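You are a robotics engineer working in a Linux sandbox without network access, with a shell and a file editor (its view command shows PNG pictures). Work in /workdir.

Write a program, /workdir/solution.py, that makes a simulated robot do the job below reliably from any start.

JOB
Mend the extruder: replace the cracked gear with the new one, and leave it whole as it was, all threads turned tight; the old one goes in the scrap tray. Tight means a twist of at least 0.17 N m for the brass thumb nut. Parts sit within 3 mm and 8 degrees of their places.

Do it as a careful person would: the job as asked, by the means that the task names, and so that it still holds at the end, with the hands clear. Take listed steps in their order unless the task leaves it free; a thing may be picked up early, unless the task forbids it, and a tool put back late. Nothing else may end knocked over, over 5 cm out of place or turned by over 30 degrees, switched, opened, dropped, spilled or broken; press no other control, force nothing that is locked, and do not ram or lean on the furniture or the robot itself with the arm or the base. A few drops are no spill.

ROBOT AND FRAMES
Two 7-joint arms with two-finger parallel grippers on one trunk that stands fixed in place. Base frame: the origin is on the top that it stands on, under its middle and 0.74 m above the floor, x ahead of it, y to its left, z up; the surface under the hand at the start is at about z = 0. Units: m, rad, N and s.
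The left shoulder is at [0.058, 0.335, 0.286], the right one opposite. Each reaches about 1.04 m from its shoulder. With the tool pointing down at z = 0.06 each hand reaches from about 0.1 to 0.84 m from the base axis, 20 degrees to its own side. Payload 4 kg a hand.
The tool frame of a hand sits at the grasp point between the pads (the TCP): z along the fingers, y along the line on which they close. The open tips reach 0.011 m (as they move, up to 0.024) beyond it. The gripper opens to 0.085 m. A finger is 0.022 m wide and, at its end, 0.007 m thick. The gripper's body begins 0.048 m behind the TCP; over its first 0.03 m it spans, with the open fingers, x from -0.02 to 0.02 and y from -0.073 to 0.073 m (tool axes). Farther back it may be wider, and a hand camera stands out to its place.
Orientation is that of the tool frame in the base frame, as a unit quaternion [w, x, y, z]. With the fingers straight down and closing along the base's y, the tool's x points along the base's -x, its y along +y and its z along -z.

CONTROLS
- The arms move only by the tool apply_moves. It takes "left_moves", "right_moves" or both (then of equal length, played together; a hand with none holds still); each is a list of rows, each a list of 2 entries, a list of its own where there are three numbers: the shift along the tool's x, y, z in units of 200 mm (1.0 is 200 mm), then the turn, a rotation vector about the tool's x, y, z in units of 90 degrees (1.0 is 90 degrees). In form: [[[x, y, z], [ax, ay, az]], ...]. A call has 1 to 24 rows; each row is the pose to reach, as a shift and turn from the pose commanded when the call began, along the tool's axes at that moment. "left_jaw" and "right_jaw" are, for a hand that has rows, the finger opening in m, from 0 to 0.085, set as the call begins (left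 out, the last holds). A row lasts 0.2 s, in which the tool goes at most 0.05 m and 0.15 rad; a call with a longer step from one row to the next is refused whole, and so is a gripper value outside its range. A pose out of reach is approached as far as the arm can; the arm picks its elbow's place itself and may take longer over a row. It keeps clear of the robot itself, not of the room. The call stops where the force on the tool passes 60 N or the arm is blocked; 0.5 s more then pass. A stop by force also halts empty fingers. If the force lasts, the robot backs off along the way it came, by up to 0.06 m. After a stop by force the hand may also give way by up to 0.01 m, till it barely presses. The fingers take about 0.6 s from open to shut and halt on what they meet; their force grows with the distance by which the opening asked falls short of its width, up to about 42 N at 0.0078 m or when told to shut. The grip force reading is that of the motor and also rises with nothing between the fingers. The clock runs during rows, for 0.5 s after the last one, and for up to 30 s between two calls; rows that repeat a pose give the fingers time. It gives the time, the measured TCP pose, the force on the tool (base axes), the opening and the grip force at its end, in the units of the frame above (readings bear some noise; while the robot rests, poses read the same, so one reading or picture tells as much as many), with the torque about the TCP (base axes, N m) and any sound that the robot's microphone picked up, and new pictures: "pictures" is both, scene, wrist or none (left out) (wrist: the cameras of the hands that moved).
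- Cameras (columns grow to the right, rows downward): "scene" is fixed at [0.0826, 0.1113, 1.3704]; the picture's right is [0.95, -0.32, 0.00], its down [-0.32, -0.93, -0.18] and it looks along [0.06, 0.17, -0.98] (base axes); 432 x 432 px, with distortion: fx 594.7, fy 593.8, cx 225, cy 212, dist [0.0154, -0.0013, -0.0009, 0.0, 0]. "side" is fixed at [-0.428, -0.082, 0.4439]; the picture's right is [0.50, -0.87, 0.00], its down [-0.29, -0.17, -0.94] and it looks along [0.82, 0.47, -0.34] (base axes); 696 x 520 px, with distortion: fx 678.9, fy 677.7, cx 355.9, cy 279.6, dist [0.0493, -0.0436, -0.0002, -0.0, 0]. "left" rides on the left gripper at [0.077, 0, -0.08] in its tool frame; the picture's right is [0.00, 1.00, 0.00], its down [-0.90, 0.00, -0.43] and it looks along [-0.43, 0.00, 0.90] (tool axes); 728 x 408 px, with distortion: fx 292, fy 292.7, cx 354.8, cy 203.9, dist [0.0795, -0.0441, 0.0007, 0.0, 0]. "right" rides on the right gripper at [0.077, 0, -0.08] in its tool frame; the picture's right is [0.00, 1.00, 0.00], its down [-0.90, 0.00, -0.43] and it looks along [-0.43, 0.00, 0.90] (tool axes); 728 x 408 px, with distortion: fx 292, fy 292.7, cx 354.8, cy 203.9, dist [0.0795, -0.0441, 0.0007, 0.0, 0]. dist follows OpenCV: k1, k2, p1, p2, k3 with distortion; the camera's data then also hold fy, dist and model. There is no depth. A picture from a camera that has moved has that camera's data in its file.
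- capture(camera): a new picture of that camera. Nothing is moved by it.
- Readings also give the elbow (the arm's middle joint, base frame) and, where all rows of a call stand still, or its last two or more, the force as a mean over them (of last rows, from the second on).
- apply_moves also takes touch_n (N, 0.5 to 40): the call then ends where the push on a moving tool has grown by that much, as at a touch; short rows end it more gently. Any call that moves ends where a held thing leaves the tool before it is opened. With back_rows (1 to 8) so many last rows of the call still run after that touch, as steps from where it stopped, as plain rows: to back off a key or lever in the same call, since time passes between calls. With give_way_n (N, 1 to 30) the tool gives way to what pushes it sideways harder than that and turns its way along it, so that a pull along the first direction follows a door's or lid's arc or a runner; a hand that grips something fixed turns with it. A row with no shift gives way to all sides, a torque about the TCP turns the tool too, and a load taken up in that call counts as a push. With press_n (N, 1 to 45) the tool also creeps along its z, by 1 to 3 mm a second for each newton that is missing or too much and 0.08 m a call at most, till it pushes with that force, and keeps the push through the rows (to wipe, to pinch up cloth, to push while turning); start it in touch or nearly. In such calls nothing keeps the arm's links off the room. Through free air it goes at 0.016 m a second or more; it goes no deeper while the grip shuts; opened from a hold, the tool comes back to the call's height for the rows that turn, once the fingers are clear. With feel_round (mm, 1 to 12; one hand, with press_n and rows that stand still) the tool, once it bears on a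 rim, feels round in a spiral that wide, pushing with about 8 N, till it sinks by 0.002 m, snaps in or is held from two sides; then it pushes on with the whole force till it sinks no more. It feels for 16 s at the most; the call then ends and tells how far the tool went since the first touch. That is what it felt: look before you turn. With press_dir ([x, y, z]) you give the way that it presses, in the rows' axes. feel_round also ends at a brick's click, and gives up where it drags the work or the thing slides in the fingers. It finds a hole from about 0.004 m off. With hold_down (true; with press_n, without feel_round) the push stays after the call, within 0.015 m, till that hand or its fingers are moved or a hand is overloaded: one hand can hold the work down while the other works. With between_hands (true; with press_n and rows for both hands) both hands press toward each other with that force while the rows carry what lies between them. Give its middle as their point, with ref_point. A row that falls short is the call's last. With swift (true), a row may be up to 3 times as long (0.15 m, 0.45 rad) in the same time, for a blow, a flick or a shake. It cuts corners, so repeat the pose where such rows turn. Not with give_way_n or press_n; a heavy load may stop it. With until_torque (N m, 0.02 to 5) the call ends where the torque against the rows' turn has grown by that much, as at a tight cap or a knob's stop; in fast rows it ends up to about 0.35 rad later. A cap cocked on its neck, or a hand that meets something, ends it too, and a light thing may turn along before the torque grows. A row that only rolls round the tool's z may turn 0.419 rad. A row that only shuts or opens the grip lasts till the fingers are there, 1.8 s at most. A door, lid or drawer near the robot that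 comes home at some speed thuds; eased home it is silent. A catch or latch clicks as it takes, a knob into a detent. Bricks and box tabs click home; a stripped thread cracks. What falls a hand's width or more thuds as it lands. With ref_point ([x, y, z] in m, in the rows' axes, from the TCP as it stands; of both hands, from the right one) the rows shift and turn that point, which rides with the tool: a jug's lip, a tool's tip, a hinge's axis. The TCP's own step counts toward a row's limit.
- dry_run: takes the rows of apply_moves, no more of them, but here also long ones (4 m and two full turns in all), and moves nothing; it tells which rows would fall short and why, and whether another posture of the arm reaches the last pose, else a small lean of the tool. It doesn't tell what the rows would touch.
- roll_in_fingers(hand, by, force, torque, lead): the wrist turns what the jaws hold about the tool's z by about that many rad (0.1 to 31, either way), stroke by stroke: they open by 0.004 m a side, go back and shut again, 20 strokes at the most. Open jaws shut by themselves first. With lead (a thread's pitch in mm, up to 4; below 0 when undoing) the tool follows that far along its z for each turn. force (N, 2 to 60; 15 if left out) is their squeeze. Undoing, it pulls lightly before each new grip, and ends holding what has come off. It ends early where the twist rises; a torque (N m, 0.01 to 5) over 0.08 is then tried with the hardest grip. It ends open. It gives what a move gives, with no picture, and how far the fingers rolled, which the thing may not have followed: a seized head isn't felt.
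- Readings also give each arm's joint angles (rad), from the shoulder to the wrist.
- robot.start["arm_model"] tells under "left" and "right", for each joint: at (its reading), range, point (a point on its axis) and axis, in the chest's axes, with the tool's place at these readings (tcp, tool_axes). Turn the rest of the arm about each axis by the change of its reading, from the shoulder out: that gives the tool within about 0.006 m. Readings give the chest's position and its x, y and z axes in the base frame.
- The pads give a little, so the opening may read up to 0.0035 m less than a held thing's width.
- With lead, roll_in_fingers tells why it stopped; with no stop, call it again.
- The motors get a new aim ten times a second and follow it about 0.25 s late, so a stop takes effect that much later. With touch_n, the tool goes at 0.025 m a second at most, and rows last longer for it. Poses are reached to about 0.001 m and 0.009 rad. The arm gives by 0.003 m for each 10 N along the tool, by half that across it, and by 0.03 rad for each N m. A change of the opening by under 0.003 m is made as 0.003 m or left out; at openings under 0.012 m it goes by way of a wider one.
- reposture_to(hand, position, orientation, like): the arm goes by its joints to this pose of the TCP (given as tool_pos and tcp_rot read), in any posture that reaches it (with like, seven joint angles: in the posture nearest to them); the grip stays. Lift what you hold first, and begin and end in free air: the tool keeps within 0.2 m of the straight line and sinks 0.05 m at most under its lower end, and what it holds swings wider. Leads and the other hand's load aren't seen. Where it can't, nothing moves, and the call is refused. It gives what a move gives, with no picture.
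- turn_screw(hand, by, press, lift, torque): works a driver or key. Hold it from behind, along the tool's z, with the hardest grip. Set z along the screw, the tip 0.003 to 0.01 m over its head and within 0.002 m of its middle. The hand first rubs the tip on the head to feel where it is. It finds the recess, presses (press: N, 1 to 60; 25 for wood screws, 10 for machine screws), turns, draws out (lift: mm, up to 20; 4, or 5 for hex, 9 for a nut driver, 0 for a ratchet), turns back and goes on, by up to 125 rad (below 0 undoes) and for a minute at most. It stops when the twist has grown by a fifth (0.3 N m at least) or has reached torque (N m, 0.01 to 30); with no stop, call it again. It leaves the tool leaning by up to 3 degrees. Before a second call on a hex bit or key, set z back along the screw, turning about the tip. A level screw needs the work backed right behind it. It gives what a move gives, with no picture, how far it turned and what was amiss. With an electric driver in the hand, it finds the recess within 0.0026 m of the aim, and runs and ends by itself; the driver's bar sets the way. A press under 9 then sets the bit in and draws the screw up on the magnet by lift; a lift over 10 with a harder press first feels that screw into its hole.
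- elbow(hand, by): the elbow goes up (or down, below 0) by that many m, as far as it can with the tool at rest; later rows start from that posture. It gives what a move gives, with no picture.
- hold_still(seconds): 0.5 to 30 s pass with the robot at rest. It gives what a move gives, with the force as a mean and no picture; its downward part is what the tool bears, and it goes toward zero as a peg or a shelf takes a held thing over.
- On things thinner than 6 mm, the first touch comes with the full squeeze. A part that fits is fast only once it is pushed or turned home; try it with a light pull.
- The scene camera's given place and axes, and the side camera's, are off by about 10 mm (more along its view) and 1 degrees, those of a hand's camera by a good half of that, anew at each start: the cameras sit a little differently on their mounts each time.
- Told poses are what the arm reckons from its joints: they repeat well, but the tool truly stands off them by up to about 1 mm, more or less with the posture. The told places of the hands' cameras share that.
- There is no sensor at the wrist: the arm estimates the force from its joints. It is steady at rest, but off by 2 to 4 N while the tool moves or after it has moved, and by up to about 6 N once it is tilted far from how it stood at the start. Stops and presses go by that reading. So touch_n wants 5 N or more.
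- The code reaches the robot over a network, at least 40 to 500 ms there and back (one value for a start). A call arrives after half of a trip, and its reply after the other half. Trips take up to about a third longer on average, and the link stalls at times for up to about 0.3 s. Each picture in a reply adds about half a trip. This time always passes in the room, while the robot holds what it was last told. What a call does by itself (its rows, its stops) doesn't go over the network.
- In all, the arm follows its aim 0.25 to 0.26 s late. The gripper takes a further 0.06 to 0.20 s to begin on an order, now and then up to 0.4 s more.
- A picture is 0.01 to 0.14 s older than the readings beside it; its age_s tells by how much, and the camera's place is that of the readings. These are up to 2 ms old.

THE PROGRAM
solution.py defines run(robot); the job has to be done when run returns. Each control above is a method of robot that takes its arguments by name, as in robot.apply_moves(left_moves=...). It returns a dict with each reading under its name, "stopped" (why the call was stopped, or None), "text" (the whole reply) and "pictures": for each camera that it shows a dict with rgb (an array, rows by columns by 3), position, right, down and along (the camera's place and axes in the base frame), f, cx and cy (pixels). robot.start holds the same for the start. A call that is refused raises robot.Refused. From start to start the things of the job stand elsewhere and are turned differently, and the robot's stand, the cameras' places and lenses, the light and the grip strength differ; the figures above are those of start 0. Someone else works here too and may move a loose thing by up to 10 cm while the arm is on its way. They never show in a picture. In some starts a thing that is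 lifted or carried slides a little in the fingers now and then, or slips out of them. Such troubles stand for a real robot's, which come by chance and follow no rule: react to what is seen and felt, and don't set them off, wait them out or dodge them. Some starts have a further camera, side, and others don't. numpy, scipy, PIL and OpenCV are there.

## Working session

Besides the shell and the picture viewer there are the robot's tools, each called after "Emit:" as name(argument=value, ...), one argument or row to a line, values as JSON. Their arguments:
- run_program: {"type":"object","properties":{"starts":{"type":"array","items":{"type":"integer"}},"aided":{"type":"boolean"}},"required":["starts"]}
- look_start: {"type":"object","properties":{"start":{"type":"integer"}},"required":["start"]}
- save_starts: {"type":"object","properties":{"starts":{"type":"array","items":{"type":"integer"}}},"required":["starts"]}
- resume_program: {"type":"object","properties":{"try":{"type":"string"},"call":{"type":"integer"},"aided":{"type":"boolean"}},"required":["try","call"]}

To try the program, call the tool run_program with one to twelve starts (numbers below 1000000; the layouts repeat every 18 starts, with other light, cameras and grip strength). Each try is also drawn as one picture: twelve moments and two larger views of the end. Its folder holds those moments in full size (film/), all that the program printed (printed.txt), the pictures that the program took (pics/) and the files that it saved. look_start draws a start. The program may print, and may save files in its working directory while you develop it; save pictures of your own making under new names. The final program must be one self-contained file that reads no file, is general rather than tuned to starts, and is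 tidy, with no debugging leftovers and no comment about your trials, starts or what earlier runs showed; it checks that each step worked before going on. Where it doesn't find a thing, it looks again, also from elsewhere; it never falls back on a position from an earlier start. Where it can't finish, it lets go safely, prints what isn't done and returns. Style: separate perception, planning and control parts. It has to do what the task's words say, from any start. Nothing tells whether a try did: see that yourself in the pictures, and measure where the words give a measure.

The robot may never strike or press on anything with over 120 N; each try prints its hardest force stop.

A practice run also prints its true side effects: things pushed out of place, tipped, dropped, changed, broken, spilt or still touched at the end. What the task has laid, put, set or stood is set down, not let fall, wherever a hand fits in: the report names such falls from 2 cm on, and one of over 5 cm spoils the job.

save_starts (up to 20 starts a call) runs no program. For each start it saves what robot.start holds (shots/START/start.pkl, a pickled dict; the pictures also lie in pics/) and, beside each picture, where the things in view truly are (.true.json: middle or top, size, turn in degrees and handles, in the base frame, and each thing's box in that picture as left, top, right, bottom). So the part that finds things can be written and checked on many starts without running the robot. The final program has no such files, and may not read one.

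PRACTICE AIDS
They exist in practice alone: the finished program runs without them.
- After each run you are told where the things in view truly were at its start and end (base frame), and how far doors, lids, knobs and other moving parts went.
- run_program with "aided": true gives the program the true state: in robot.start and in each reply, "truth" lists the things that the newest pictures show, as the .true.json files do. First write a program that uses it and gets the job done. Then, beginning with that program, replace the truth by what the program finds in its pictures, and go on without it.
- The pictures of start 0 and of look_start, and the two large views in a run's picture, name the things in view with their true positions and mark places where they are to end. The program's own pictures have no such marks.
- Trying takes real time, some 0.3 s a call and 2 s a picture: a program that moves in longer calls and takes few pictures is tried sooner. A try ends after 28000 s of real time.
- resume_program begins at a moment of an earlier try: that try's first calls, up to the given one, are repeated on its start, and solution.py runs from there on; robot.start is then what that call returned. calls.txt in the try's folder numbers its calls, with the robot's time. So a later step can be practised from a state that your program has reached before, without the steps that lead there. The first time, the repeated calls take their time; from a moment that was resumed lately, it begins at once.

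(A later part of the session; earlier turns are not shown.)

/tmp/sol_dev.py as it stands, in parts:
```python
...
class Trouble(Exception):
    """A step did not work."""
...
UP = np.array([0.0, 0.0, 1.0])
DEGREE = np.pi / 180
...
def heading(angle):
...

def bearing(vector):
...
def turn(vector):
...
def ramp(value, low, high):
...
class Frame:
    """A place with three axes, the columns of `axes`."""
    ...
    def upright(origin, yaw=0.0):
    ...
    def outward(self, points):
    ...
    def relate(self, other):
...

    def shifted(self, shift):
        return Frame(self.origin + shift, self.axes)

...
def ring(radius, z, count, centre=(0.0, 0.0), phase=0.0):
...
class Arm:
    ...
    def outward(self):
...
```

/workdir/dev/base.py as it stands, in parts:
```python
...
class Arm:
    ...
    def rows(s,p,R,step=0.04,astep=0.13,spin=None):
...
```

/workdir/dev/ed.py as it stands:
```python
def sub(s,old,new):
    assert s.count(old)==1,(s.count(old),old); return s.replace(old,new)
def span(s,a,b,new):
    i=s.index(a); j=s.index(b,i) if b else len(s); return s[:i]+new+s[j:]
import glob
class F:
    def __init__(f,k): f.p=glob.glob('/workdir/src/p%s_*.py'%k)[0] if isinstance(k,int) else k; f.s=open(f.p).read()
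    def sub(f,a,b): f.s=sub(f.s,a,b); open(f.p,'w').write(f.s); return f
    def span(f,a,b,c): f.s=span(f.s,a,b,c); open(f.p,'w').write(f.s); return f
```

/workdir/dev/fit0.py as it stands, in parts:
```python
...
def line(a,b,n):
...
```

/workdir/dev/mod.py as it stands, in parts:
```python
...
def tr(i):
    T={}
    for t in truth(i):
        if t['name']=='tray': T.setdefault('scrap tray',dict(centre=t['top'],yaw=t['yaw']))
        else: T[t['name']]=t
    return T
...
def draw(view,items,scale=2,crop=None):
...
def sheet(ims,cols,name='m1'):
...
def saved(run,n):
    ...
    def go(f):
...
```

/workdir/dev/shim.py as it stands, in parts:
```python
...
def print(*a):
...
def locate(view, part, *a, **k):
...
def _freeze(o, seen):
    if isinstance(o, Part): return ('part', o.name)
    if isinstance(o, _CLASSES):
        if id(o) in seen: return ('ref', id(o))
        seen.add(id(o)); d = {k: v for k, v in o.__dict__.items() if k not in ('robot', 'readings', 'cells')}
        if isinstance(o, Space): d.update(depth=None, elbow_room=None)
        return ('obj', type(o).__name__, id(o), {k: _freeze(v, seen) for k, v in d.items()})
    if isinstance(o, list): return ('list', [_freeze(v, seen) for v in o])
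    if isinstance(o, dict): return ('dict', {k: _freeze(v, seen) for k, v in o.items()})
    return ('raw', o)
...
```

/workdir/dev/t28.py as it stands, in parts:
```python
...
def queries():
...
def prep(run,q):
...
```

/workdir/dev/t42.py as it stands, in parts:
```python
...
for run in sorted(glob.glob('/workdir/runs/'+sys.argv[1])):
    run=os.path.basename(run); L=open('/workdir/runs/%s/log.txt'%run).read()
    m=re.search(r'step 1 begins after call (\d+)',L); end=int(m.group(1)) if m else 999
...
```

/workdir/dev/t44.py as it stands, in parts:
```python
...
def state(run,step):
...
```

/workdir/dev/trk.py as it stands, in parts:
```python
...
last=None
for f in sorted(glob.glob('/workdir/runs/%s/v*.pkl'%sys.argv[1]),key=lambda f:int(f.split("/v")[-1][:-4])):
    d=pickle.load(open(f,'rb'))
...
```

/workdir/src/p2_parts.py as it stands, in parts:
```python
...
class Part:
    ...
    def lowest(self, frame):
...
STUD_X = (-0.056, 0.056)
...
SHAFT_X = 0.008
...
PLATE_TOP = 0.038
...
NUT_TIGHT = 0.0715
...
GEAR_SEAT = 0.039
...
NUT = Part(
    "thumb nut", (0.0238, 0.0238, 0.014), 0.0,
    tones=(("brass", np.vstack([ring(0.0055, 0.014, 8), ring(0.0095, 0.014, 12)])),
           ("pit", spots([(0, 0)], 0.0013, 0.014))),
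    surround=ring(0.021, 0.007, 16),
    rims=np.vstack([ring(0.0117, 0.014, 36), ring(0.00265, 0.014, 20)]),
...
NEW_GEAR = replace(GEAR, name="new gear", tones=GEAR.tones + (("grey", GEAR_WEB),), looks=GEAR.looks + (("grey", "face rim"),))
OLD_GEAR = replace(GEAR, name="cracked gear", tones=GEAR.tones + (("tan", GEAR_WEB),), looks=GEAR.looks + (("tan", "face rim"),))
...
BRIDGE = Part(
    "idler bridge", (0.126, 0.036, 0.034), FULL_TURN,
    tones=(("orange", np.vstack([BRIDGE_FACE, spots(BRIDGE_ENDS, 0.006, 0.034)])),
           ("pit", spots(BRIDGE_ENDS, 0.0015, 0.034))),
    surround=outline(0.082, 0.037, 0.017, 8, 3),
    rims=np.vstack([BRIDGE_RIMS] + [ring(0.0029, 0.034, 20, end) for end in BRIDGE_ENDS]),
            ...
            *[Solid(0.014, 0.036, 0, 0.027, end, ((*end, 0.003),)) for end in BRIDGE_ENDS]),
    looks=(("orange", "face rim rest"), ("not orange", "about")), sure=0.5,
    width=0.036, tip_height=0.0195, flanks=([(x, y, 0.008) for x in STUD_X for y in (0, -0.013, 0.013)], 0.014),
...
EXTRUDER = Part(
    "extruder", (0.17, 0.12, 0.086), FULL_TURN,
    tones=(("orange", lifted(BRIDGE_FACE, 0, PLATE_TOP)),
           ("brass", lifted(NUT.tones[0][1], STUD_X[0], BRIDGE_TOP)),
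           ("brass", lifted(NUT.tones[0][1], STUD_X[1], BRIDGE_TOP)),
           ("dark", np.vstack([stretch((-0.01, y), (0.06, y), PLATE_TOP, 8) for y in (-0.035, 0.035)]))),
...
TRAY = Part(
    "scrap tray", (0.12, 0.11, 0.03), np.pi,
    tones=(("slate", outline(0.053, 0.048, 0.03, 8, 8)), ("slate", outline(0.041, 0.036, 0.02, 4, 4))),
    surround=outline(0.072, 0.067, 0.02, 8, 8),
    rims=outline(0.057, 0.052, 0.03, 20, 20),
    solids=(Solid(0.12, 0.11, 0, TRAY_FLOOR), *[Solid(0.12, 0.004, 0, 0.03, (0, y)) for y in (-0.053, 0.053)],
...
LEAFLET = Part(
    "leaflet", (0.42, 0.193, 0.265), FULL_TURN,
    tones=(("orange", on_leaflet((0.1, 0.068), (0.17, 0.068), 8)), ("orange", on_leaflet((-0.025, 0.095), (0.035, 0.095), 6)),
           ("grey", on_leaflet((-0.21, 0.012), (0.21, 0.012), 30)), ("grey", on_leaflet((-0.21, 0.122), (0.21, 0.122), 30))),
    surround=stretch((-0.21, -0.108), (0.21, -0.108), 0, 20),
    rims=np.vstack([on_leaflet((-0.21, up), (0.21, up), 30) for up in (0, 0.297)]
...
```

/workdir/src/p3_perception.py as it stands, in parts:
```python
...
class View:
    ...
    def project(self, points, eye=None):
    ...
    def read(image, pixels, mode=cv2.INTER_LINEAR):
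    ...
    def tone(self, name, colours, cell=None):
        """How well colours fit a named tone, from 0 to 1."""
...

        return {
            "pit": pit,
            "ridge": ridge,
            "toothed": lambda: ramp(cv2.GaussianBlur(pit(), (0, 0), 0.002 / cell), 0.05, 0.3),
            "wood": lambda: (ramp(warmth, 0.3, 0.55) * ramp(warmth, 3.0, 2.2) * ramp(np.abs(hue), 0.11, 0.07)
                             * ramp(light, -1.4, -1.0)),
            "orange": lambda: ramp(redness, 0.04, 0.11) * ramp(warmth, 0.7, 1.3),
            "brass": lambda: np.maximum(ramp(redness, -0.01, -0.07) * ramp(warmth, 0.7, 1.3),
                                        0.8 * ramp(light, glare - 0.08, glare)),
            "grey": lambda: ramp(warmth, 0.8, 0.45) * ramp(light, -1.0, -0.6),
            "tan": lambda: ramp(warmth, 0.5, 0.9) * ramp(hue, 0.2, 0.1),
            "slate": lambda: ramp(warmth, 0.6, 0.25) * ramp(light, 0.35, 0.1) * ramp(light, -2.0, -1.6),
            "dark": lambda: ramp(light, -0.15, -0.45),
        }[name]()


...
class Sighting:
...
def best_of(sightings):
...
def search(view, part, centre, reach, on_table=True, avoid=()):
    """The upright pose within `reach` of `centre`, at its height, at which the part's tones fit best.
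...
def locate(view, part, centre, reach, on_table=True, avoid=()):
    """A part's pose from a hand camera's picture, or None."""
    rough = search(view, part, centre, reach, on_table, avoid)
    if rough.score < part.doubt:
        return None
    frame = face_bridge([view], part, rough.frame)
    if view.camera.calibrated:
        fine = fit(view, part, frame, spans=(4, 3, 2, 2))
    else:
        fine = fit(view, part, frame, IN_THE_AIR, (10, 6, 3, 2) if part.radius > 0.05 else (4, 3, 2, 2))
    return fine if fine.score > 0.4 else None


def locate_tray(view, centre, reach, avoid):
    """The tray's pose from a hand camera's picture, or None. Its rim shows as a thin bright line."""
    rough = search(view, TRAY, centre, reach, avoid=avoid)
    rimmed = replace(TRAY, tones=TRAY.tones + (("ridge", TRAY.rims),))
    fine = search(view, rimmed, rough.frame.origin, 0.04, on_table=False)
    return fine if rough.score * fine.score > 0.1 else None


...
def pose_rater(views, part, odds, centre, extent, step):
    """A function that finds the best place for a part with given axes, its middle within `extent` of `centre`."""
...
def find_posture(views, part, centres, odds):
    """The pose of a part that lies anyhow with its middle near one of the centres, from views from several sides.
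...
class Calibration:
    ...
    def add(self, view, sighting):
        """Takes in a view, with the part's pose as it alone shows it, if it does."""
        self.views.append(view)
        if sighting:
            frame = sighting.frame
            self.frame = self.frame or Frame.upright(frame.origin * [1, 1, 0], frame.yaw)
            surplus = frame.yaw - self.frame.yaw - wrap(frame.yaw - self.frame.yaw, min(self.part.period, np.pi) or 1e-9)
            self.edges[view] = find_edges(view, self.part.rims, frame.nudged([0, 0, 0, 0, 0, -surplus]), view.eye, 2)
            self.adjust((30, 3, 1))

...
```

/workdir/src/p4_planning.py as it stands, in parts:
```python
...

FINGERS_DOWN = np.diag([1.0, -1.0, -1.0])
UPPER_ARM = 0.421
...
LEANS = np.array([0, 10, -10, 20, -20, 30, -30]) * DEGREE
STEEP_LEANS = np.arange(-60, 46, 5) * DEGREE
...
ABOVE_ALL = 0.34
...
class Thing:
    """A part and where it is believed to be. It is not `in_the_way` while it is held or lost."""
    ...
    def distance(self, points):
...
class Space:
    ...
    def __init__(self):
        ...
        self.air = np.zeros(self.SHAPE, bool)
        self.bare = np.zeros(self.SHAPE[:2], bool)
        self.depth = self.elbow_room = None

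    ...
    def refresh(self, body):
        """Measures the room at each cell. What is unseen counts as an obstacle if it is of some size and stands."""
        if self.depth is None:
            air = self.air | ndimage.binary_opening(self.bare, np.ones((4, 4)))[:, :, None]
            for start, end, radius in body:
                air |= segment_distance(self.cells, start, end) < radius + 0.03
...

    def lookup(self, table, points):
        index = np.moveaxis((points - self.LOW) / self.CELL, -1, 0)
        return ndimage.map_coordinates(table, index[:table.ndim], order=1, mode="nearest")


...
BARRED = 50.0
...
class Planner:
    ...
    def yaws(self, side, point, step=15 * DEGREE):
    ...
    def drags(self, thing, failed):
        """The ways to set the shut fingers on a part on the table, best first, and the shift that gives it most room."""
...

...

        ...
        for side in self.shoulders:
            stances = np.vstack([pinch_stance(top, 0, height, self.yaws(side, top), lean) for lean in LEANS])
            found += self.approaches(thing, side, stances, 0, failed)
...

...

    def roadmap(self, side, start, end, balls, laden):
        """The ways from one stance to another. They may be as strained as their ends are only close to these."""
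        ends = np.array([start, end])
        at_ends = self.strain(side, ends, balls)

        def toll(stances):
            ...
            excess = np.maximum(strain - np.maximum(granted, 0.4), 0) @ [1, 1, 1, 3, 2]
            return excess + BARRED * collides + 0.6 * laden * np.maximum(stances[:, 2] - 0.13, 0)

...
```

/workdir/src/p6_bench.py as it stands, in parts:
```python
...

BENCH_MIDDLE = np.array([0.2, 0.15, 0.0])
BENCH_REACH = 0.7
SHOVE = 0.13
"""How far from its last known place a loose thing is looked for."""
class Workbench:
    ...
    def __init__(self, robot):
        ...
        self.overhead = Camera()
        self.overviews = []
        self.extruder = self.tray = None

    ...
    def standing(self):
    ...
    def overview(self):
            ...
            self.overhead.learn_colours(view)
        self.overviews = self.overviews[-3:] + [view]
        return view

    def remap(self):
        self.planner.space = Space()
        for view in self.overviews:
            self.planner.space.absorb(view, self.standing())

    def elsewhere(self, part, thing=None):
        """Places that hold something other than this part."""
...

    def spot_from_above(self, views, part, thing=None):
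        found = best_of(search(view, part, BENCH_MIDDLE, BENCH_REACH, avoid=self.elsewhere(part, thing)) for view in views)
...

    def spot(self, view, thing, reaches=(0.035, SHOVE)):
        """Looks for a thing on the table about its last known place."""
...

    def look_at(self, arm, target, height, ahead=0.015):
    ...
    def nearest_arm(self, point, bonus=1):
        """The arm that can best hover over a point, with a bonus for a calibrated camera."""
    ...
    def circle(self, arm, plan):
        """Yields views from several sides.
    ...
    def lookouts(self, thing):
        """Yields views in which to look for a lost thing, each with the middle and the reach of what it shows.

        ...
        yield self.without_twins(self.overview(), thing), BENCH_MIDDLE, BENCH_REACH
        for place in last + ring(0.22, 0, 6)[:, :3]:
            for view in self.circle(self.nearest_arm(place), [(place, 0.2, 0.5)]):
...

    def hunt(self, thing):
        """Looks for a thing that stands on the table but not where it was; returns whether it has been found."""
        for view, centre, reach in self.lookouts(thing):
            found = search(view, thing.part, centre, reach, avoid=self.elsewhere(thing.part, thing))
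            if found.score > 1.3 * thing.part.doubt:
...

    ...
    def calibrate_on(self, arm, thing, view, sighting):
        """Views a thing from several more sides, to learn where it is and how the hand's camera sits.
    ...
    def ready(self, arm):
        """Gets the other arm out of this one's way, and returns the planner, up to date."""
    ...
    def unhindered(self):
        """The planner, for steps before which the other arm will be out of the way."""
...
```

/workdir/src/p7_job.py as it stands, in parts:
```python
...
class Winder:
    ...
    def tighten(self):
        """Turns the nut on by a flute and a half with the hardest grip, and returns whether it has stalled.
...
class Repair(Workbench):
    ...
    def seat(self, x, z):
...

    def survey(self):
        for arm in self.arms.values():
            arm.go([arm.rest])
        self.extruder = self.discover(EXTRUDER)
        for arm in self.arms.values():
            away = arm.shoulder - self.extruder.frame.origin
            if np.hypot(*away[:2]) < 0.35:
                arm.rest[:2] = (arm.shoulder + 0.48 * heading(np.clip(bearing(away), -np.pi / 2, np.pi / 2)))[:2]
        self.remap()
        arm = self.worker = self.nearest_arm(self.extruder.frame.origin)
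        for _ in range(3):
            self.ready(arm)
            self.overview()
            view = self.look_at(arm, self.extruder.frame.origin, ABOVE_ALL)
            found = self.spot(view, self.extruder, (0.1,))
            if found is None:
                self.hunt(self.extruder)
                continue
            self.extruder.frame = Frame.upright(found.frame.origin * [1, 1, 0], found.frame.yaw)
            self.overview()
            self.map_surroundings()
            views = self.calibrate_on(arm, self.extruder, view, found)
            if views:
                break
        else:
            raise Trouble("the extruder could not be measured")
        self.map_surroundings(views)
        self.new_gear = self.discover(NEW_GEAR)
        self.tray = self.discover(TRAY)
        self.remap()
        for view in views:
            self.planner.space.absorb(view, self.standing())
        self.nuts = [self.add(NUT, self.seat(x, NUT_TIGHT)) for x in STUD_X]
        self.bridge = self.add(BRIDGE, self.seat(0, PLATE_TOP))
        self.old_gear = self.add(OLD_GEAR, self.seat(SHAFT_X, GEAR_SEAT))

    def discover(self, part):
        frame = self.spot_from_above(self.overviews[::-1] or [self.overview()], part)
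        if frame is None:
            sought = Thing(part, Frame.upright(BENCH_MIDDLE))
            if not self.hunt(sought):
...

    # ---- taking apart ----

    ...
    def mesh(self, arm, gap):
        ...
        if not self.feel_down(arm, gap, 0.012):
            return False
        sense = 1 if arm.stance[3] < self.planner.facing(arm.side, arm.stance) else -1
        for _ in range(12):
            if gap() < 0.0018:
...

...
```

```bash
cd /workdir/dev; cat > t45.py <<'E'
from t44 import *
R=state('033_start3',2); P=R.unhindered()
def amap(leans):
    sol_dev.LEANS=leans; rows=[]
    for x in np.arange(0.2,-0.07,-0.02):
        row=''
        for y in np.arange(0.46,-0.1,-0.02):
            A=turn([np.pi/2,0,0]); f=Frame(np.array([x,y,0])-A@NUT.middle,A); th=Thing(NUT,f.shifted(-NUT.lowest(f)*UP))
            p=np.array([x,y,0.01])
            if np.hypot(x,y)<.06 or np.hypot(x-.06,y-.333)<.057 or R.extruder.distance(p)<.012: row+='#'; continue
            d,_=P.drags(th,[]); row+= ('t' if d[0].tight else '.') if d else 'X'
        rows.append(row)
    return rows
a=amap(LEANS); b=amap(np.arange(-60,46,15)*DEGREE)
for r in zip(a,b): print(*r,sep='    ')
v,d=saved('034_start118',1730); r=search(v,BRIDGE,np.array([.295,.229,0]),.035); print([t for t in d['truth'] if 'bridge' in t['name']])
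sheet([draw(v,[(BRIDGE,r.frame)],1)],1)
E
python t45.py
```

```text
...tt..................tttttt    ....t..................tttttt
....t..................tttttt    ....t..................tttttt
...tt........##.........ttttt    ...t.........##.........ttttt
..tt........####........tttt.    ..tt........####........tttt.
t.tXXXXXX..######........ttt.    t.t..XXXX..######........ttt.
.tXXX####X#########..........    .t..X####X#########..........
..XX######.########...XXX....    ....######.########...XXX....
..XX######..########.XXXXX...    ...X######..########.XXXXX...
..XX######X..#######X#####X..    ....######...#######X#####t..
..XXX####X...######.X#####X..    ....X####X...######.X#####X..
...XXXXXX......###..######X..    .....XXXX......###..######X..
....XXX.........#...X#####X..    ................#...X#####X..
....................X#####X..    ....................X#####t..
....................XXX#XX...    .....................XX#XX...
[{'name': 'idler bridge', 'centre': [0.29, 0.224, 0.018], 'size': [0.126, 0.036, 0.034], 'yaw': -89.0, 'tilt': 90, 'foot_top_z': [0.0, 0.036]}]
```

View /workdir/pics/m1.png

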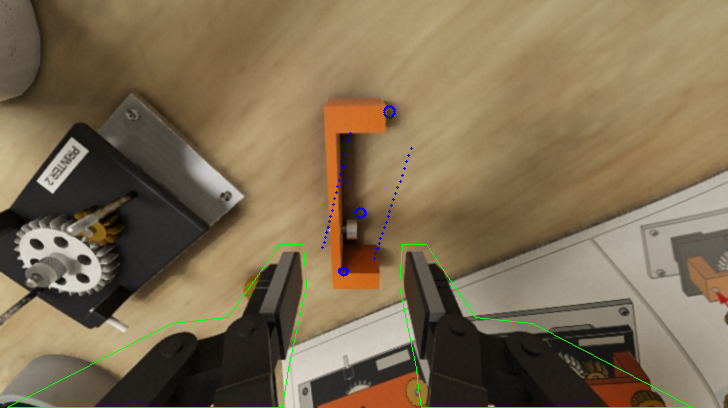

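```bash
cd /workdir/dev; grep -E "^   posture" ../runs/034_start118/log.txt | cut -c1-140 | tail -14; cat t32.py
```

```text
   posture idler bridge 0.87 [1610, 1614] [0.2904 0.1831 0.017 ] tilt 0 low 0.0 ERR [-0.6 -0.9 -1. ] yaw -180.0 (true tilt 90)
   posture idler bridge 0.87 [1677, 1681] [0.29   0.2232 0.017 ] tilt 0 low 0.0 ERR [ 0.  -0.8 -1. ] yaw 179.0 (true tilt 90)
   posture idler bridge 0.88 [1826, 1830] [0.2903 0.2233 0.017 ] tilt 0 low 0.0 ERR [ 0.3 -0.7 -1. ] yaw 179.0 (true tilt 90)
   posture idler bridge 0.88 [1940, 1944] [0.2893 0.2241 0.017 ] tilt 0 low 0.0 ERR [-0.7  0.1 -1. ] yaw 179.0 (true tilt 90)
   posture idler bridge 0.88 [2053, 2057] [0.2901 0.2246 0.017 ] tilt 0 low 0.0 ERR [ 0.1  0.6 -1. ] yaw 179.0 (true tilt 90)
   posture idler bridge 0.89 [2166, 2170] [0.2898 0.2244 0.017 ] tilt 0 low 0.0 ERR [-0.2  0.4 -1. ] yaw 179.0 (true tilt 90)
   posture idler bridge 0.89 [2280, 2284] [0.2891 0.2241 0.017 ] tilt 0 low 0.0 ERR [-0.9  0.1 -1. ] yaw 179.0 (true tilt 90)
   posture idler bridge 0.88 [2394, 2398] [0.2893 0.2242 0.017 ] tilt 0 low 0.0 ERR [-0.7  0.2 -1. ] yaw 179.0 (true tilt 90)
   posture idler bridge 0.89 [2508, 2512] [0.29   0.2243 0.017 ] tilt 0 low 0.0 ERR [-0.   0.3 -1. ] yaw 179.0 (true tilt 90)
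   posture idler bridge 0.89 [2622, 2626] [0.2893 0.2241 0.017 ] tilt 0 low 0.0 ERR [-0.7  0.1 -1. ] yaw 179.0 (true tilt 90)
   posture idler bridge 0.89 [2736, 2740] [0.2895 0.2242 0.017 ] tilt 0 low 0.0 ERR [-0.5  0.2 -1. ] yaw 179.0 (true tilt 90)
   posture idler bridge 0.89 [2850, 2854] [0.2901 0.2237 0.017 ] tilt 0 low 0.0 ERR [ 0.1 -0.3 -1. ] yaw 179.0 (true tilt 90)
   posture idler bridge 0.89 [2963, 2967] [0.2902 0.2242 0.017 ] tilt 0 low 0.0 ERR [ 0.2  0.2 -1. ] yaw 179.0 (true tilt 90)
   posture idler bridge 0.88 [3076, 3080] [0.2892 0.2241 0.017 ] tilt 0 low 0.0 ERR [-0.8  0.1 -1. ] yaw 179.0 (true tilt 90)
from mod import *
run,q=sys.argv[1],int(sys.argv[2])
Q=pickle.load(open('/workdir/runs/%s/q%03d.pkl'%(run,q),'rb'))
part={p.name:p for p in (NUT,NEW_GEAR,OLD_GEAR,BRIDGE)}[Q['part']]
views=[saved(run,n)[0] for n in Q['views']]
r=find_posture(views,part,Q["centres"],lambda p:1); print(r.score,r.frame.outward(part.middle),r.frame.tilt/DEGREE)
for v in views:
    p=Patch(v,part,r.frame.outward(part.middle),0.001); a,f=p.evidence(r.frame)
    print([(l,int(x),round(float(y[p.play,p.play]/max(x,1)),2)) for l,x,y in zip(part.looks,a,f)])
sheet([wire(v,part,r.frame,260) for v in views],3)
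```

```bash
cd /workdir/dev; ls ../runs/034_start118/q17*; python t32.py 034_start118 $(ls ../runs/034_start118/q17??.pkl | head -1 | sed -E 's/.*q([0-9]+).pkl/\1/'); cat t28.py
```

```text
../runs/034_start118/q1726.pkl
../runs/034_start118/q174.pkl
0.8660301122668331 [0.29   0.2232 0.017 ] 0.0
[(('orange', 'face rim rest'), 2512, 0.78), (('not orange', 'about'), 1278, 0.95)]
[(('orange', 'face rim rest'), 2346, 0.73), (('not orange', 'about'), 1278, 0.88)]
from mod import *
import os
PARTS={p.name:p for p in (NUT,NEW_GEAR,OLD_GEAR,BRIDGE)}
TN={'thumb nut':'brass thumb nut','new gear':'gear'}
def queries():
    for p in sorted(glob.glob('/workdir/runs/*/q*.pkl'),key=lambda p:(p.split('/')[3],int(os.path.basename(p)[1:-4]))):
        run=p.split('/')[3]; q=pickle.load(open(p,'rb')); yield run,q
def prep(run,q):
    part=PARTS[q['part']]; vs=[saved(run,n) for n in q['views']]; name=TN.get(part.name,part.name)
    ts={tuple(t['centre']):t for v,d in vs for t in d['truth'] or [] if t['name']==name}
    near=[t for t in ts.values() if any((np.abs(np.array(t['centre'])-c)<[.032,.032,.018]).all() for c in q['centres'])]
    L=[t for v,d in vs for t in d['truth'] or [] if t['name']=='leaflet']
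    for v,d in vs:
        if L: v.paint(v.clear,Thing(LEAFLET,Frame.upright(np.array(L[0]['centre'])*[1,1,0],L[0]['yaw']*DEGREE)).hull(),0)
    return part,[v for v,d in vs],(near[0] if near else None)
if __name__=='__main__':
    seen=set(); ims=[]; false={}
    for run,q in queries():
        if len(sys.argv)>1 and not any(a in q['part'] or a in run for a in sys.argv[1:]): continue
        part,views,t=prep(run,q)
        key=(run,part.name,tuple(np.round(q['centres'][0]/0.02)),t and tuple(t['centre']))
        if key in seen or (not t and 'gear' in part.name and 'all' not in sys.argv): continue
        seen.add(key); t0=time.time(); r=find_posture(views,part,q['centres']); c=r.frame.outward(part.middle)
        if t: print(run,q['views'][0],part.name,'%.2f'%r.score,'tilt %.0f/%s'%(r.frame.tilt/DEGREE,t['tilt']),'err',((c-t['centre'])*1000).round(1),'z %.0f'%(t['centre'][2]*1000),'%.1fs'%(time.time()-t0),flush=True)
        else: false.setdefault(part.name,[]).append('%s/%d:%.2f'%(run[2:].replace('start',''),q['views'][0],r.score))
        if (t and (abs(r.frame.tilt/DEGREE-t['tilt'])>8 or r.score<0.3)) or (not t and r.score>0.2): ims+=[wire(v,part,r.frame,160) for v in (views*2)[:3]]
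    for k in false: print('FALSE',k,*false[k])
    if ims: sheet(ims[:48],12)
```

View /workdir/pics/m1.png

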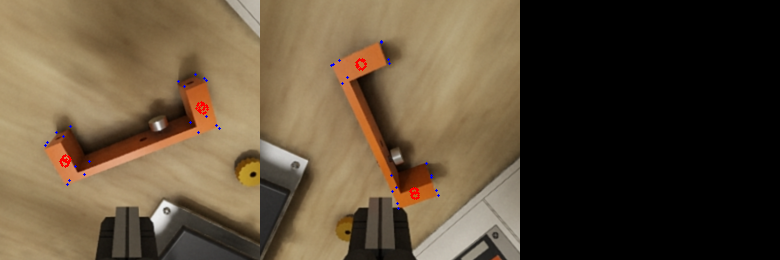

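```bash
cd /workdir/dev; cat > t46.py <<'E'
from t28 import *
seen=set(); ims=[]
for run,q in queries():
    if 'bridge' not in q['part']: continue
    part,views,t=prep(run,q)
    if not t: continue
    key=(run,t['tilt']//30)
    if key in seen: continue
    seen.add(key); v=views[0]; c=v.project(np.array(t['centre'])).astype(int)
    red,blue,light=np.moveaxis(v.colours-v.camera.wood,-1,0); warmth=1+2.04*red-4.3*blue; hue=.9*red+.43*blue; redness=hue+.025*(warmth-1)
    def crop(a):
        a=np.clip(a,0,255).astype(np.uint8); a=a if a.ndim==3 else cv2.applyColorMap(a,cv2.COLORMAP_JET)
        return cv2.resize(cv2.getRectSubPix(a,(220,220),tuple(map(float,c))),(150,150))
    ims+=[crop(v.rgb[:,:,::-1].copy()),crop(v.tone('orange',v.colours)*255),crop(redness*500)]
    cv2.putText(ims[-3],run,(2,12),0,.4,(0,0,0))
sheet(ims[:72],12)
E
python t46.py
```

```text
(no output)
```

View /workdir/pics/m1.png

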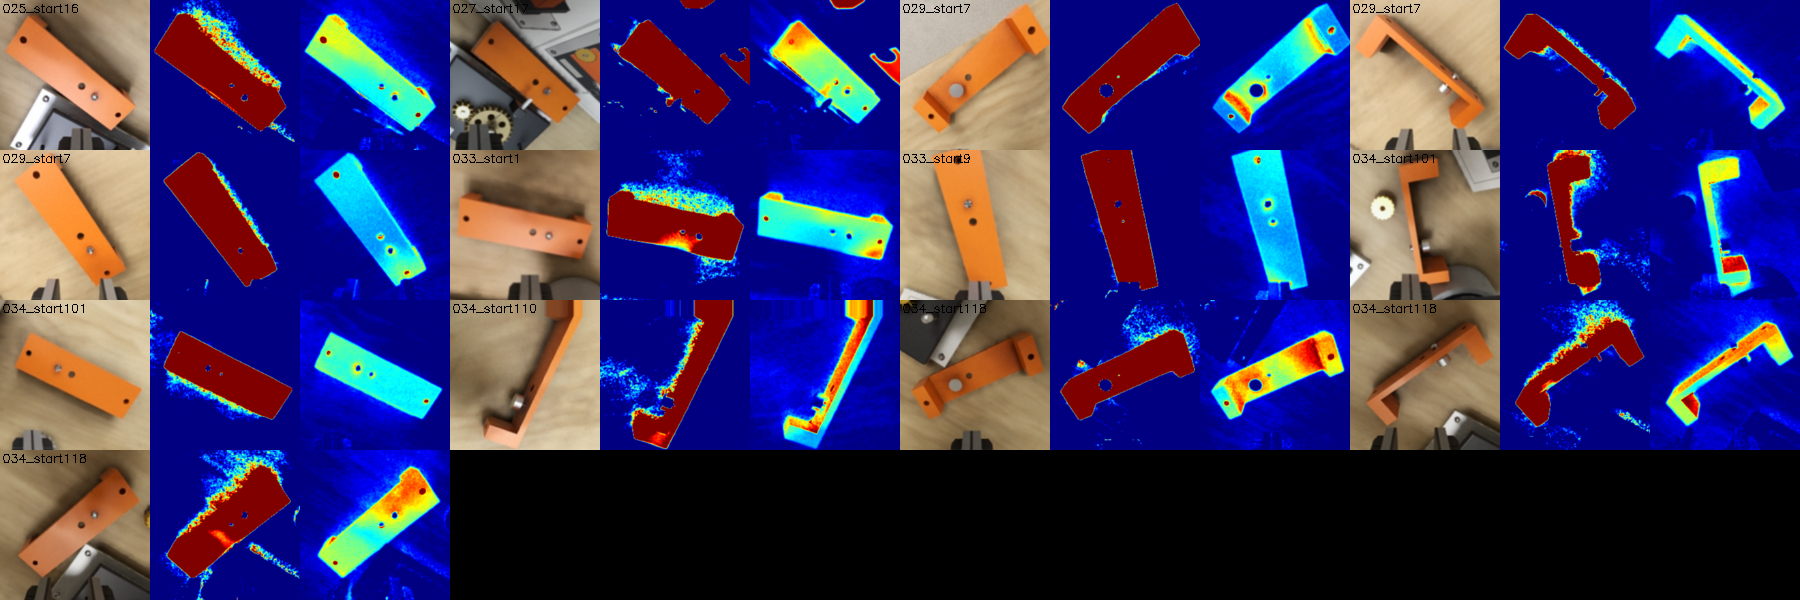

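```bash
cd /workdir/dev; python - <<'E'
from ed import F
F('t28.py').sub("find_posture(views,part,q['centres'])","find_posture(views,part,q['centres'],lambda p:1)").sub("tuple(np.round(q['centres'][0]/0.02)),t and tuple(t['centre']))","tuple(np.round((np.array(t['centre']) if t else q['centres'][0])/0.02)),t and t['tilt'])")
F(3).sub('''            "brass": lambda''','''            "deep orange": lambda: ramp(redness, 0.09, 0.15) * ramp(warmth, 0.6, 1.2),
            "brass": lambda''')
F(2).sub('looks=(("orange", "face rim rest"), ("not orange", "about"))','looks=(("deep orange", "face rim rest"), ("not deep orange", "about"))')
F(4).sub("self.yaws(side, top), lean) for lean in LEANS])","self.yaws(side, top), lean) for lean in STEEP_LEANS[::3]])")
E
python t28.py bridge | cut -c1-110
```

```text
Still running in the background as job /tmp/bash_jobs.1000/f7953c04c841 (pid 8168).
```

```bash
cat /tmp/bash_jobs.1000/f7953c04c841/stdout | head -50; ps aux | grep t28 | head -3; free -m
```

```text
agent     8355  0.0  0.0   4320  2644 ?        S    06:00   0:00 grep t28
               total        used        free      shared  buff/cache   available
Mem:            3984         451        2730          13        1046        3532
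Swap:              0           0           0
```

```bash
cd /workdir/dev; python - <<'E'
from ed import F
F(3).sub('''    """A part's pose from a hand camera's picture, or None."""
''','''    """A part's pose from a hand camera's picture, or None."""
    if part is TRAY:
        return locate_tray(view, centre, reach, avoid)
''').sub('''    """The tray's pose from a hand camera's picture, or None. Its rim shows as a thin bright line."""''','''    """The tray has faint edges, but its rim shows as a thin bright line."""''')
F(1).sub('''    def shifted(self, shift):''','''    def grounded(self):
        return Frame.upright(self.origin * [1, 1, 0], self.yaw)

    def shifted(self, shift):''')
F(3).sub("self.frame or Frame.upright(frame.origin * [1, 1, 0], frame.yaw)","self.frame or frame.grounded()")
F(4).sub("        self.depth = self.elbow_room = None","        self.depth = self.elbow_room = self.inland = None").sub('''            air = self.air | ndimage.binary_opening(self.bare, np.ones((4, 4)))[:, :, None]
''','''            bare = ndimage.binary_opening(self.bare, np.ones((4, 4)))
            air = self.air | bare[:, :, None]
''').sub('''- 0.5)

    def lookup''','''- 0.5)
            self.inland = self.CELL * ndimage.distance_transform_edt(self.table_top(bare))

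    def table_top(self, bare):
        """The hull of those bare patches that reach the middle of the bench."""
        patches, _ = ndimage.label(bare)
        central = np.linalg.norm(self.cells[:, :, 0] - BENCH_MIDDLE, axis=-1) < BENCH_REACH / 2
        cells = np.argwhere(np.isin(patches, patches[central & bare]))[:, ::-1].astype(np.int32)
        top = np.zeros(bare.shape, np.uint8)
        return cv2.fillConvexPoly(top, cv2.convexHull(cells), 1) if len(cells) else top

    def lookup''').sub('''FINGERS_DOWN = np''','''BENCH_MIDDLE = np.array([0.2, 0.15, 0.0])
BENCH_REACH = 0.7
FINGERS_DOWN = np''').sub('''    def roadmap(self, side''','''    def outposts(self, near):
        """Places spread over the table from which to look round, the nearest first."""
        self.space.refresh(self.body)
        places, chosen = self.space.cells[:, :, 0][self.space.inland > 0.08] * [1, 1, 0], [near]
        for _ in range(10):
            places = places[np.linalg.norm(places - chosen[-1], axis=1) > 0.2]
            chosen += list(places[np.argsort(np.linalg.norm(places - near, axis=1))[:1]])
        return chosen[1:]

    def roadmap(self, side''').sub('''        """The ways from one stance to another. They may be as strained as their ends are only close to these."""''','''        """The ways from one stance to another. They may be as strained as their ends are only close to these.

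        A load is best carried low and over the table."""''').sub('''            return excess + BARRED * collides + 0.6 * laden * np.maximum(stances[:, 2] - 0.13, 0)''','''            hazard = 0.6 * np.maximum(stances[:, 2] - 0.13, 0) + 0.15 * ramp(self.space.lookup(self.space.inland, stances[:, :3]), 0.06, 0)
            return excess + BARRED * collides + laden * hazard''')
F(6).sub('''BENCH_MIDDLE = np.array([0.2, 0.15, 0.0])
BENCH_REACH = 0.7
''','').sub("        self.overviews = []\n","        self.surveyed = []\n").sub("        self.overviews = self.overviews[-3:] + [view]\n","").sub("for view in self.overviews:","for view in self.surveyed:").span("    def spot_from_above","    def spot(self",'''    def recall(self, part):
        """A part's pose in the surveyed view that shows it best, or None."""
        found = best_of(search(view, part, BENCH_MIDDLE, BENCH_REACH, avoid=self.elsewhere(part)) for view in self.surveyed)
        return found.frame if found.score > part.doubt else None

''').sub("last + ring(0.22, 0, 6)[:, :3]","self.planner.outposts(last)").span('''        for view, centre, reach in self.lookouts(thing):
            found = search''','''        return False

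    def leads''','''        part, avoid = thing.part, self.elsewhere(thing.part, thing)
        for view, centre, reach in self.lookouts(thing):
            lead = search(view, part, centre, reach, avoid=avoid)
            if lead.score < 0.85 * part.doubt:
                continue
            place = lead.frame.origin
            for closer in self.circle(self.nearest_arm(place), [(place, 0.2, 0.5)]):
                found = locate(closer, part, place, 0.06, avoid=avoid)
                if found:
                    thing.frame = found.frame.grounded()
                    return True
''').sub("Frame.upright(found.frame.origin * [1, 1, 0], found.frame.yaw)","found.frame.grounded()").sub("Frame.upright(frame.origin * [1, 1, 0], frame.yaw)","frame.grounded()")
F(7).span("    def survey(self):","    # ---- taking apart ----",'''    def survey(self):
        for arm in self.arms.values():
            arm.go([arm.rest])
        self.surveyed.append(self.overview())
        self.extruder = self.discover(EXTRUDER, BENCH_MIDDLE)
        for arm in self.arms.values():
            away = arm.shoulder - self.extruder.frame.origin
            if np.hypot(*away[:2]) < 0.35:
                arm.rest[:2] = (arm.shoulder + 0.48 * heading(np.clip(bearing(away), -np.pi / 2, np.pi / 2)))[:2]
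        self.remap()
        self.worker = self.nearest_arm(self.extruder.frame.origin)
        self.measure_extruder(self.worker)
        self.new_gear = self.discover(NEW_GEAR, self.extruder.frame.origin)
        self.tray = self.discover(TRAY, self.new_gear.frame.origin)
        self.remap()
        self.nuts = [self.add(NUT, self.seat(x, NUT_TIGHT)) for x in STUD_X]
        self.bridge = self.add(BRIDGE, self.seat(0, PLATE_TOP))
        self.old_gear = self.add(OLD_GEAR, self.seat(SHAFT_X, GEAR_SEAT))

    def discover(self, part, near):
        """Finds a part in the surveyed views, or else by looking round, beginning `near` a place."""
        frame = self.recall(part)
        if frame is None:
            sought = Thing(part, Frame.upright(near))
            self.remap()
            if not self.hunt(sought):
                raise Trouble(f"the {part.name} is nowhere to be seen")
            frame = sought.frame
        return self.add(part, frame)

    def measure_extruder(self, arm):
        for _ in range(3):
            self.ready(arm)
            self.surveyed.append(self.overview())
            view = self.look_at(arm, self.extruder.frame.origin, ABOVE_ALL)
            found = self.spot(view, self.extruder, (0.1,))
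            if found is None:
                self.hunt(self.extruder)
                continue
            self.extruder.frame = found.frame.grounded()
            self.surveyed.append(self.overview())
            self.map_surroundings([view])
            views = self.calibrate_on(arm, self.extruder, view, found)
            if views:
                self.map_surroundings(views)
                self.surveyed += views
                return
        raise Trouble("the extruder could not be measured")

    def map_surroundings(self, closeups):
        """Shifts the scene camera so that it shows the extruder where the hand's camera has found it, and maps the bench."""
        origin = self.extruder.frame.origin
        best = best_of(search(view, EXTRUDER, origin, 0.06) for view in self.surveyed)
        if best.score > EXTRUDER.doubt:
            self.overhead.mount[:3] += self.surveyed[0].told.axes.T @ (origin - best.frame.origin)
        self.planner.things = [self.extruder]
        frame = self.recall(LEAFLET, closeups[:1])
        if frame:
            closer = [locate(view, LEAFLET, frame.origin, 0.03) for view in closeups if view.camera.calibrated]
            self.add(LEAFLET, best_of([Sighting(frame, 0.0), *filter(None, closer)]).frame)
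        self.remap()

''')
F(6).sub('''    def recall(self, part):
        """A part's pose in the surveyed view that shows it best, or None."""
        found = best_of(search(view, part, BENCH_MIDDLE, BENCH_REACH, avoid=self.elsewhere(part)) for view in self.surveyed)''','''    def recall(self, part, more=()):
        """A part's pose in that one of the surveyed views, and of some more, that shows it best; or None."""
        avoid = self.elsewhere(part)
        found = best_of(search(view, part, BENCH_MIDDLE, BENCH_REACH, avoid=avoid) for view in [*self.surveyed, *more])''')
F('shim.py').sub("d.update(depth=None, elbow_room=None)","d.update(depth=None, elbow_room=None, inland=None)").sub("if k not in ('robot', 'readings', 'cells')","if k not in ('robot', 'readings', 'cells', 'surveyed')")
E
cat > t47.py <<'E'
from mod import *
import re
res=[]
for run in sorted(glob.glob('/workdir/runs/03[34]*')):
    run=os.path.basename(run); L=open('/workdir/runs/%s/log.txt'%run).read()
    k=int(run.split('start')[1])%18; T=tr(k)
    for n in sorted(int(os.path.basename(f)[1:-4]) for f in glob.glob('/workdir/runs/%s/v*.pkl'%run))[:24:2]:
        v,d=saved(run,n); av=[(np.array([0.06,y,0]),0.067) for y in (.33,-.33)]+[(np.zeros(3),.072)]
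        tt=[t for t in d['truth'] or [] if 'tray' in t['name']]; c=np.array(tt[0].get('top',tt[0].get('centre')) if tt else T['scrap tray']['centre'])
        av.append((c*[1,1,0],0.15))
        r=search(v,TRAY,v.hand.origin*[1,1,0],0.25,avoid=av)
        rim=replace(TRAY, tones=TRAY.tones + (("ridge", TRAY.rims),)); f=search(v,rim,r.frame.origin,0.04,on_table=False)
        res.append((r.score*f.score,r.score,run,n,r.frame.origin[:2].round(2)))
print(len(res)); 
for r in sorted(res,key=lambda r:-r[0])[:6]+sorted(res,key=lambda r:-r[1])[:4]: print(r)
E
python t47.py; cat /tmp/bash_jobs.1000/f7953c04c841/stdout | head -60
```

```text
212
(0.19070532573026444, 0.4246648848056793, '034_start118', 200, array([0.46, 0.16]))
(0.18070083490175648, 0.5318270921707153, '034_start101', 137, array([0.09, 0.19]))
(0.17650958317728893, 0.5329452157020569, '033_start4', 198, array([0.11, 0.22]))
(0.17627391857857866, 0.5376775860786438, '033_start2', 151, array([0.11, 0.15]))
(0.16646340398262183, 0.3749600052833557, '034_start118', 145, array([0.39, 0.12]))
(0.1650698380550608, 0.5365368723869324, '033_start7', 209, array([0.09, 0.18]))
(0.11786282290822392, 0.5450683236122131, '033_start16', 151, array([0.09, 0.17]))
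(0.17627391857857866, 0.5376775860786438, '033_start2', 151, array([0.11, 0.15]))
(0.1650698380550608, 0.5365368723869324, '033_start7', 209, array([0.09, 0.18]))
(0.17650958317728893, 0.5329452157020569, '033_start4', 198, array([0.11, 0.22]))
025_start16 187 idler bridge 1.08 tilt 0/0 err [-0.1 -0.6  0. ] z 17 23.7s
027_start17 397 idler bridge 1.06 tilt 0/10 err [ 1.7 -1.5 -3. ] z 20 44.8s
027_start17 417 idler bridge 1.02 tilt 0/0 err [-0.3  1.   0. ] z 17 43.8s
027_start17 438 idler bridge 1.04 tilt 0/0 err [0.4 1.3 0. ] z 17 44.1s
027_start17 485 idler bridge 1.05 tilt 0/0 err [ 0.9 -0.3  0. ] z 17 13.8s
029_start7 452 idler bridge 1.07 tilt 180/180 err [ 0.6 -0.7  0. ] z 17 13.5s
029_start7 475 idler bridge 1.10 tilt 180/180 err [ 0.  -0.6  0. ] z 17 34.2s
029_start7 504 idler bridge 0.99 tilt 89/90 err [-0.   0.1  0.5] z 18 13.5s
029_start7 542 idler bridge 0.90 tilt 90/90 err [ 0.6 -1.5  0.5] z 18 13.5s
029_start7 567 idler bridge 0.96 tilt 89/90 err [ 0.7 -0.4  0.5] z 18 13.9s
029_start7 609 idler bridge 0.87 tilt 89/90 err [ 0.6 -1.2  0.5] z 18 14.0s
029_start7 634 idler bridge 0.97 tilt 89/90 err [ 0.3 -0.4  0.5] z 18 14.4s
029_start7 675 idler bridge 0.89 tilt 90/90 err [-0.7 -1.5  0. ] z 18 14.0s
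029_start7 751 idler bridge 0.91 tilt 90/90 err [-0.9  0.1  0. ] z 18 13.3s
029_start7 777 idler bridge 1.08 tilt 0/0 err [-0.4 -1.6  0. ] z 17 13.6s
033_start1 139 idler bridge 1.06 tilt 0/0 err [-0.4 -0.5  0. ] z 17 14.0s
033_start9 154 idler bridge 1.03 tilt 0/0 err [ 1.6 -0.1  0. ] z 17 13.8s
034_start101 140 idler bridge 0.83 tilt 89/90 err [-0.5 -0.9  4.5] z 18 13.8s
034_start101 178 idler bridge 0.89 tilt 92/90 err [ 1.9 -1.3  0.5] z 18 13.4s
034_start101 206 idler bridge 1.05 tilt 90/90 err [ 1.3 -0.9  0.5] z 18 13.4s
034_start101 228 idler bridge 1.03 tilt 89/90 err [-0.  -0.6  0.5] z 18 13.5s
034_start101 259 idler bridge 1.03 tilt 90/90 err [1.  0.1 0. ] z 18 13.7s
034_start101 339 idler bridge 1.10 tilt 0/0 err [ 1.4 -1.4  0. ] z 17 13.7s
034_start101 559 idler bridge 0.93 tilt 91/90 err [ 2.1 -0.1  4.5] z 18 13.6s
034_start101 588 idler bridge 1.07 tilt 0/0 err [ 1.7 -0.1  0. ] z 17 13.5s
034_start110 298 idler bridge 0.82 tilt 90/90 err [-0.7 -1.4  0.5] z 18 13.9s
034_start118 142 idler bridge 1.14 tilt 180/180 err [0.9 0.9 0. ] z 17 13.6s
034_start118 166 idler bridge 1.03 tilt 91/90 err [0.5 0.7 0.5] z 18 13.4s
034_start118 196 idler bridge 1.03 tilt 90/90 err [0.7 0.2 0. ] z 18 9.2s
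034_start118 267 idler bridge 1.02 tilt 91/90 err [ 1.4 -1.   0.5] z 18 9.2s
034_start118 409 idler bridge 1.07 tilt 90/90 err [0.4 0.  0. ] z 18 9.2s
034_start118 478 idler bridge 1.03 tilt 0/0 err [1.5 0.4 0. ] z 17 9.4s
034_start118 1379 idler bridge 0.87 tilt 90/90 err [ 4.5 -1.4  9.5] z 18 9.6s
034_start118 1494 idler bridge 0.86 tilt 90/90 err [ 4.5 -0.3 11.5] z 18 9.4s
034_start118 1610 idler bridge 0.87 tilt 90/90 err [ 4.9 -0.9 11.5] z 18 9.3s
034_start118 1677 idler bridge 0.85 tilt 90/90 err [3.5 0.7 7.5] z 18 9.1s
FALSE idler bridge 4_110/216:0.99 4_110/250:1.07 4_110/283:0.50
```

```bash
cd /workdir/dev; python - <<'E'
from ed import F
F(6).sub('''        for other in self.standing():
            if other is not thing and other.part.solids in (thing.part.solids, LEAFLET.solids):''','''        twin = EXTRUDER if thing.part is TRAY else thing.part
        for other in self.standing():
            if other is not thing and other.part.solids in (twin.solids, LEAFLET.solids):''').sub("what could be taken for a thing: others of its kind, and the leaflet's pictures.","what could be taken for a thing: others like it, and the leaflet's pictures.").sub("            found = locate_tray(view, self.tray.frame.origin, SHOVE, self.elsewhere(TRAY, self.tray))","            found = self.spot(view, self.tray, (SHOVE,))")
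F(3).span('''        frame = rough[0].frame
''','''        refined.append(best)''','''        best = rough[0]
        rough = [other for other in rough if best.frame.relate(other.frame).tilt > 40 * DEGREE]
        for steps in np.array([[8, 8, 4], [4, 2, 2]]) * DEGREE:
            rate = pose_rater(views, part, odds, best.frame.outward(part.middle), (0.005,) * 3, 0.0005)
            for step in steps:
                best = best_of(rate(turn(step * np.array(change)) @ best.frame.axes)
                               for change in itertools.product((0, -1, 1), repeat=3))
''')
E
for q in 1726 1608; do ls ../runs/034_start118/q$q.pkl >/dev/null 2>&1 && python t32.py 034_start118 $q | head -1; done; cat t27.py | head -30
```

```text
0.8939380180580333 [0.292  0.2247 0.021 ] 90.45654033373532
from mod import *
from t23 import leaflet_pts
import os
def rebuilt(run):
    R=thaw(run,1)
    ns=sorted(int(os.path.basename(p)[1:-4]) for p in glob.glob('/workdir/runs/%s/v*.pkl'%run))
    n1=int([l for l in open('/workdir/runs/%s/%s'%(run,'log.txt' if os.path.exists('/workdir/runs/%s/log.txt'%run) else 'printed.txt')) if l.startswith('=== step 1')][0].split()[-1])
    views=[]
    for n in ns:
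        if n<=n1:
            v,d=saved(run,n); v.camera=R.worker.camera; views.append(v)
    old=R.planner.things
    R.map_surroundings(views[-7:]); R.planner.things+=[R.new_gear,R.tray]; R.remap()
    for v in views[-7:]: R.planner.space.absorb(v,R.standing())
    R.planner.things+=R.nuts+[R.bridge,R.old_gear]
    for t in R.planner.things: t.in_the_way=True
    for k,x in enumerate(STUD_X): R.nuts[k].frame=R.seat(x,NUT_TIGHT)
    R.bridge.frame=R.seat(0,PLATE_TOP); R.old_gear.frame=R.seat(SHAFT_X,GEAR_SEAT)
    return R
def runs():
    done={}
    for p in sorted(glob.glob('/workdir/runs/*/state1.gz'),reverse=True):
        run=p.split('/')[3]; done.setdefault(int(run.split('start')[1])%18,run)
    return [done[k] for k in sorted(done)]
def mapim(P,k=0):
    P.space.refresh(P.body)
    im=np.zeros(Space.SHAPE[:2]+(3,),np.uint8); im[P.space.depth[:,:,15]>0]=(120,120,120); im[P.space.bare]=(80,120,160); im[P.space.bare&(P.space.depth[:,:,15]>0.0)]=(120,170,220)
    im=cv2.resize(im[::-1,::-1],None,fx=3,fy=3,interpolation=cv2.INTER_NEAREST)
    for t in P.things:
        c=(t.footprint()-Space.LOW)/0.01; pts=np.c_[(Space.SHAPE[1]-c[:,1]-.5)*3,(Space.SHAPE[0]-c[:,0]-.5)*3].astype(np.int32)
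```

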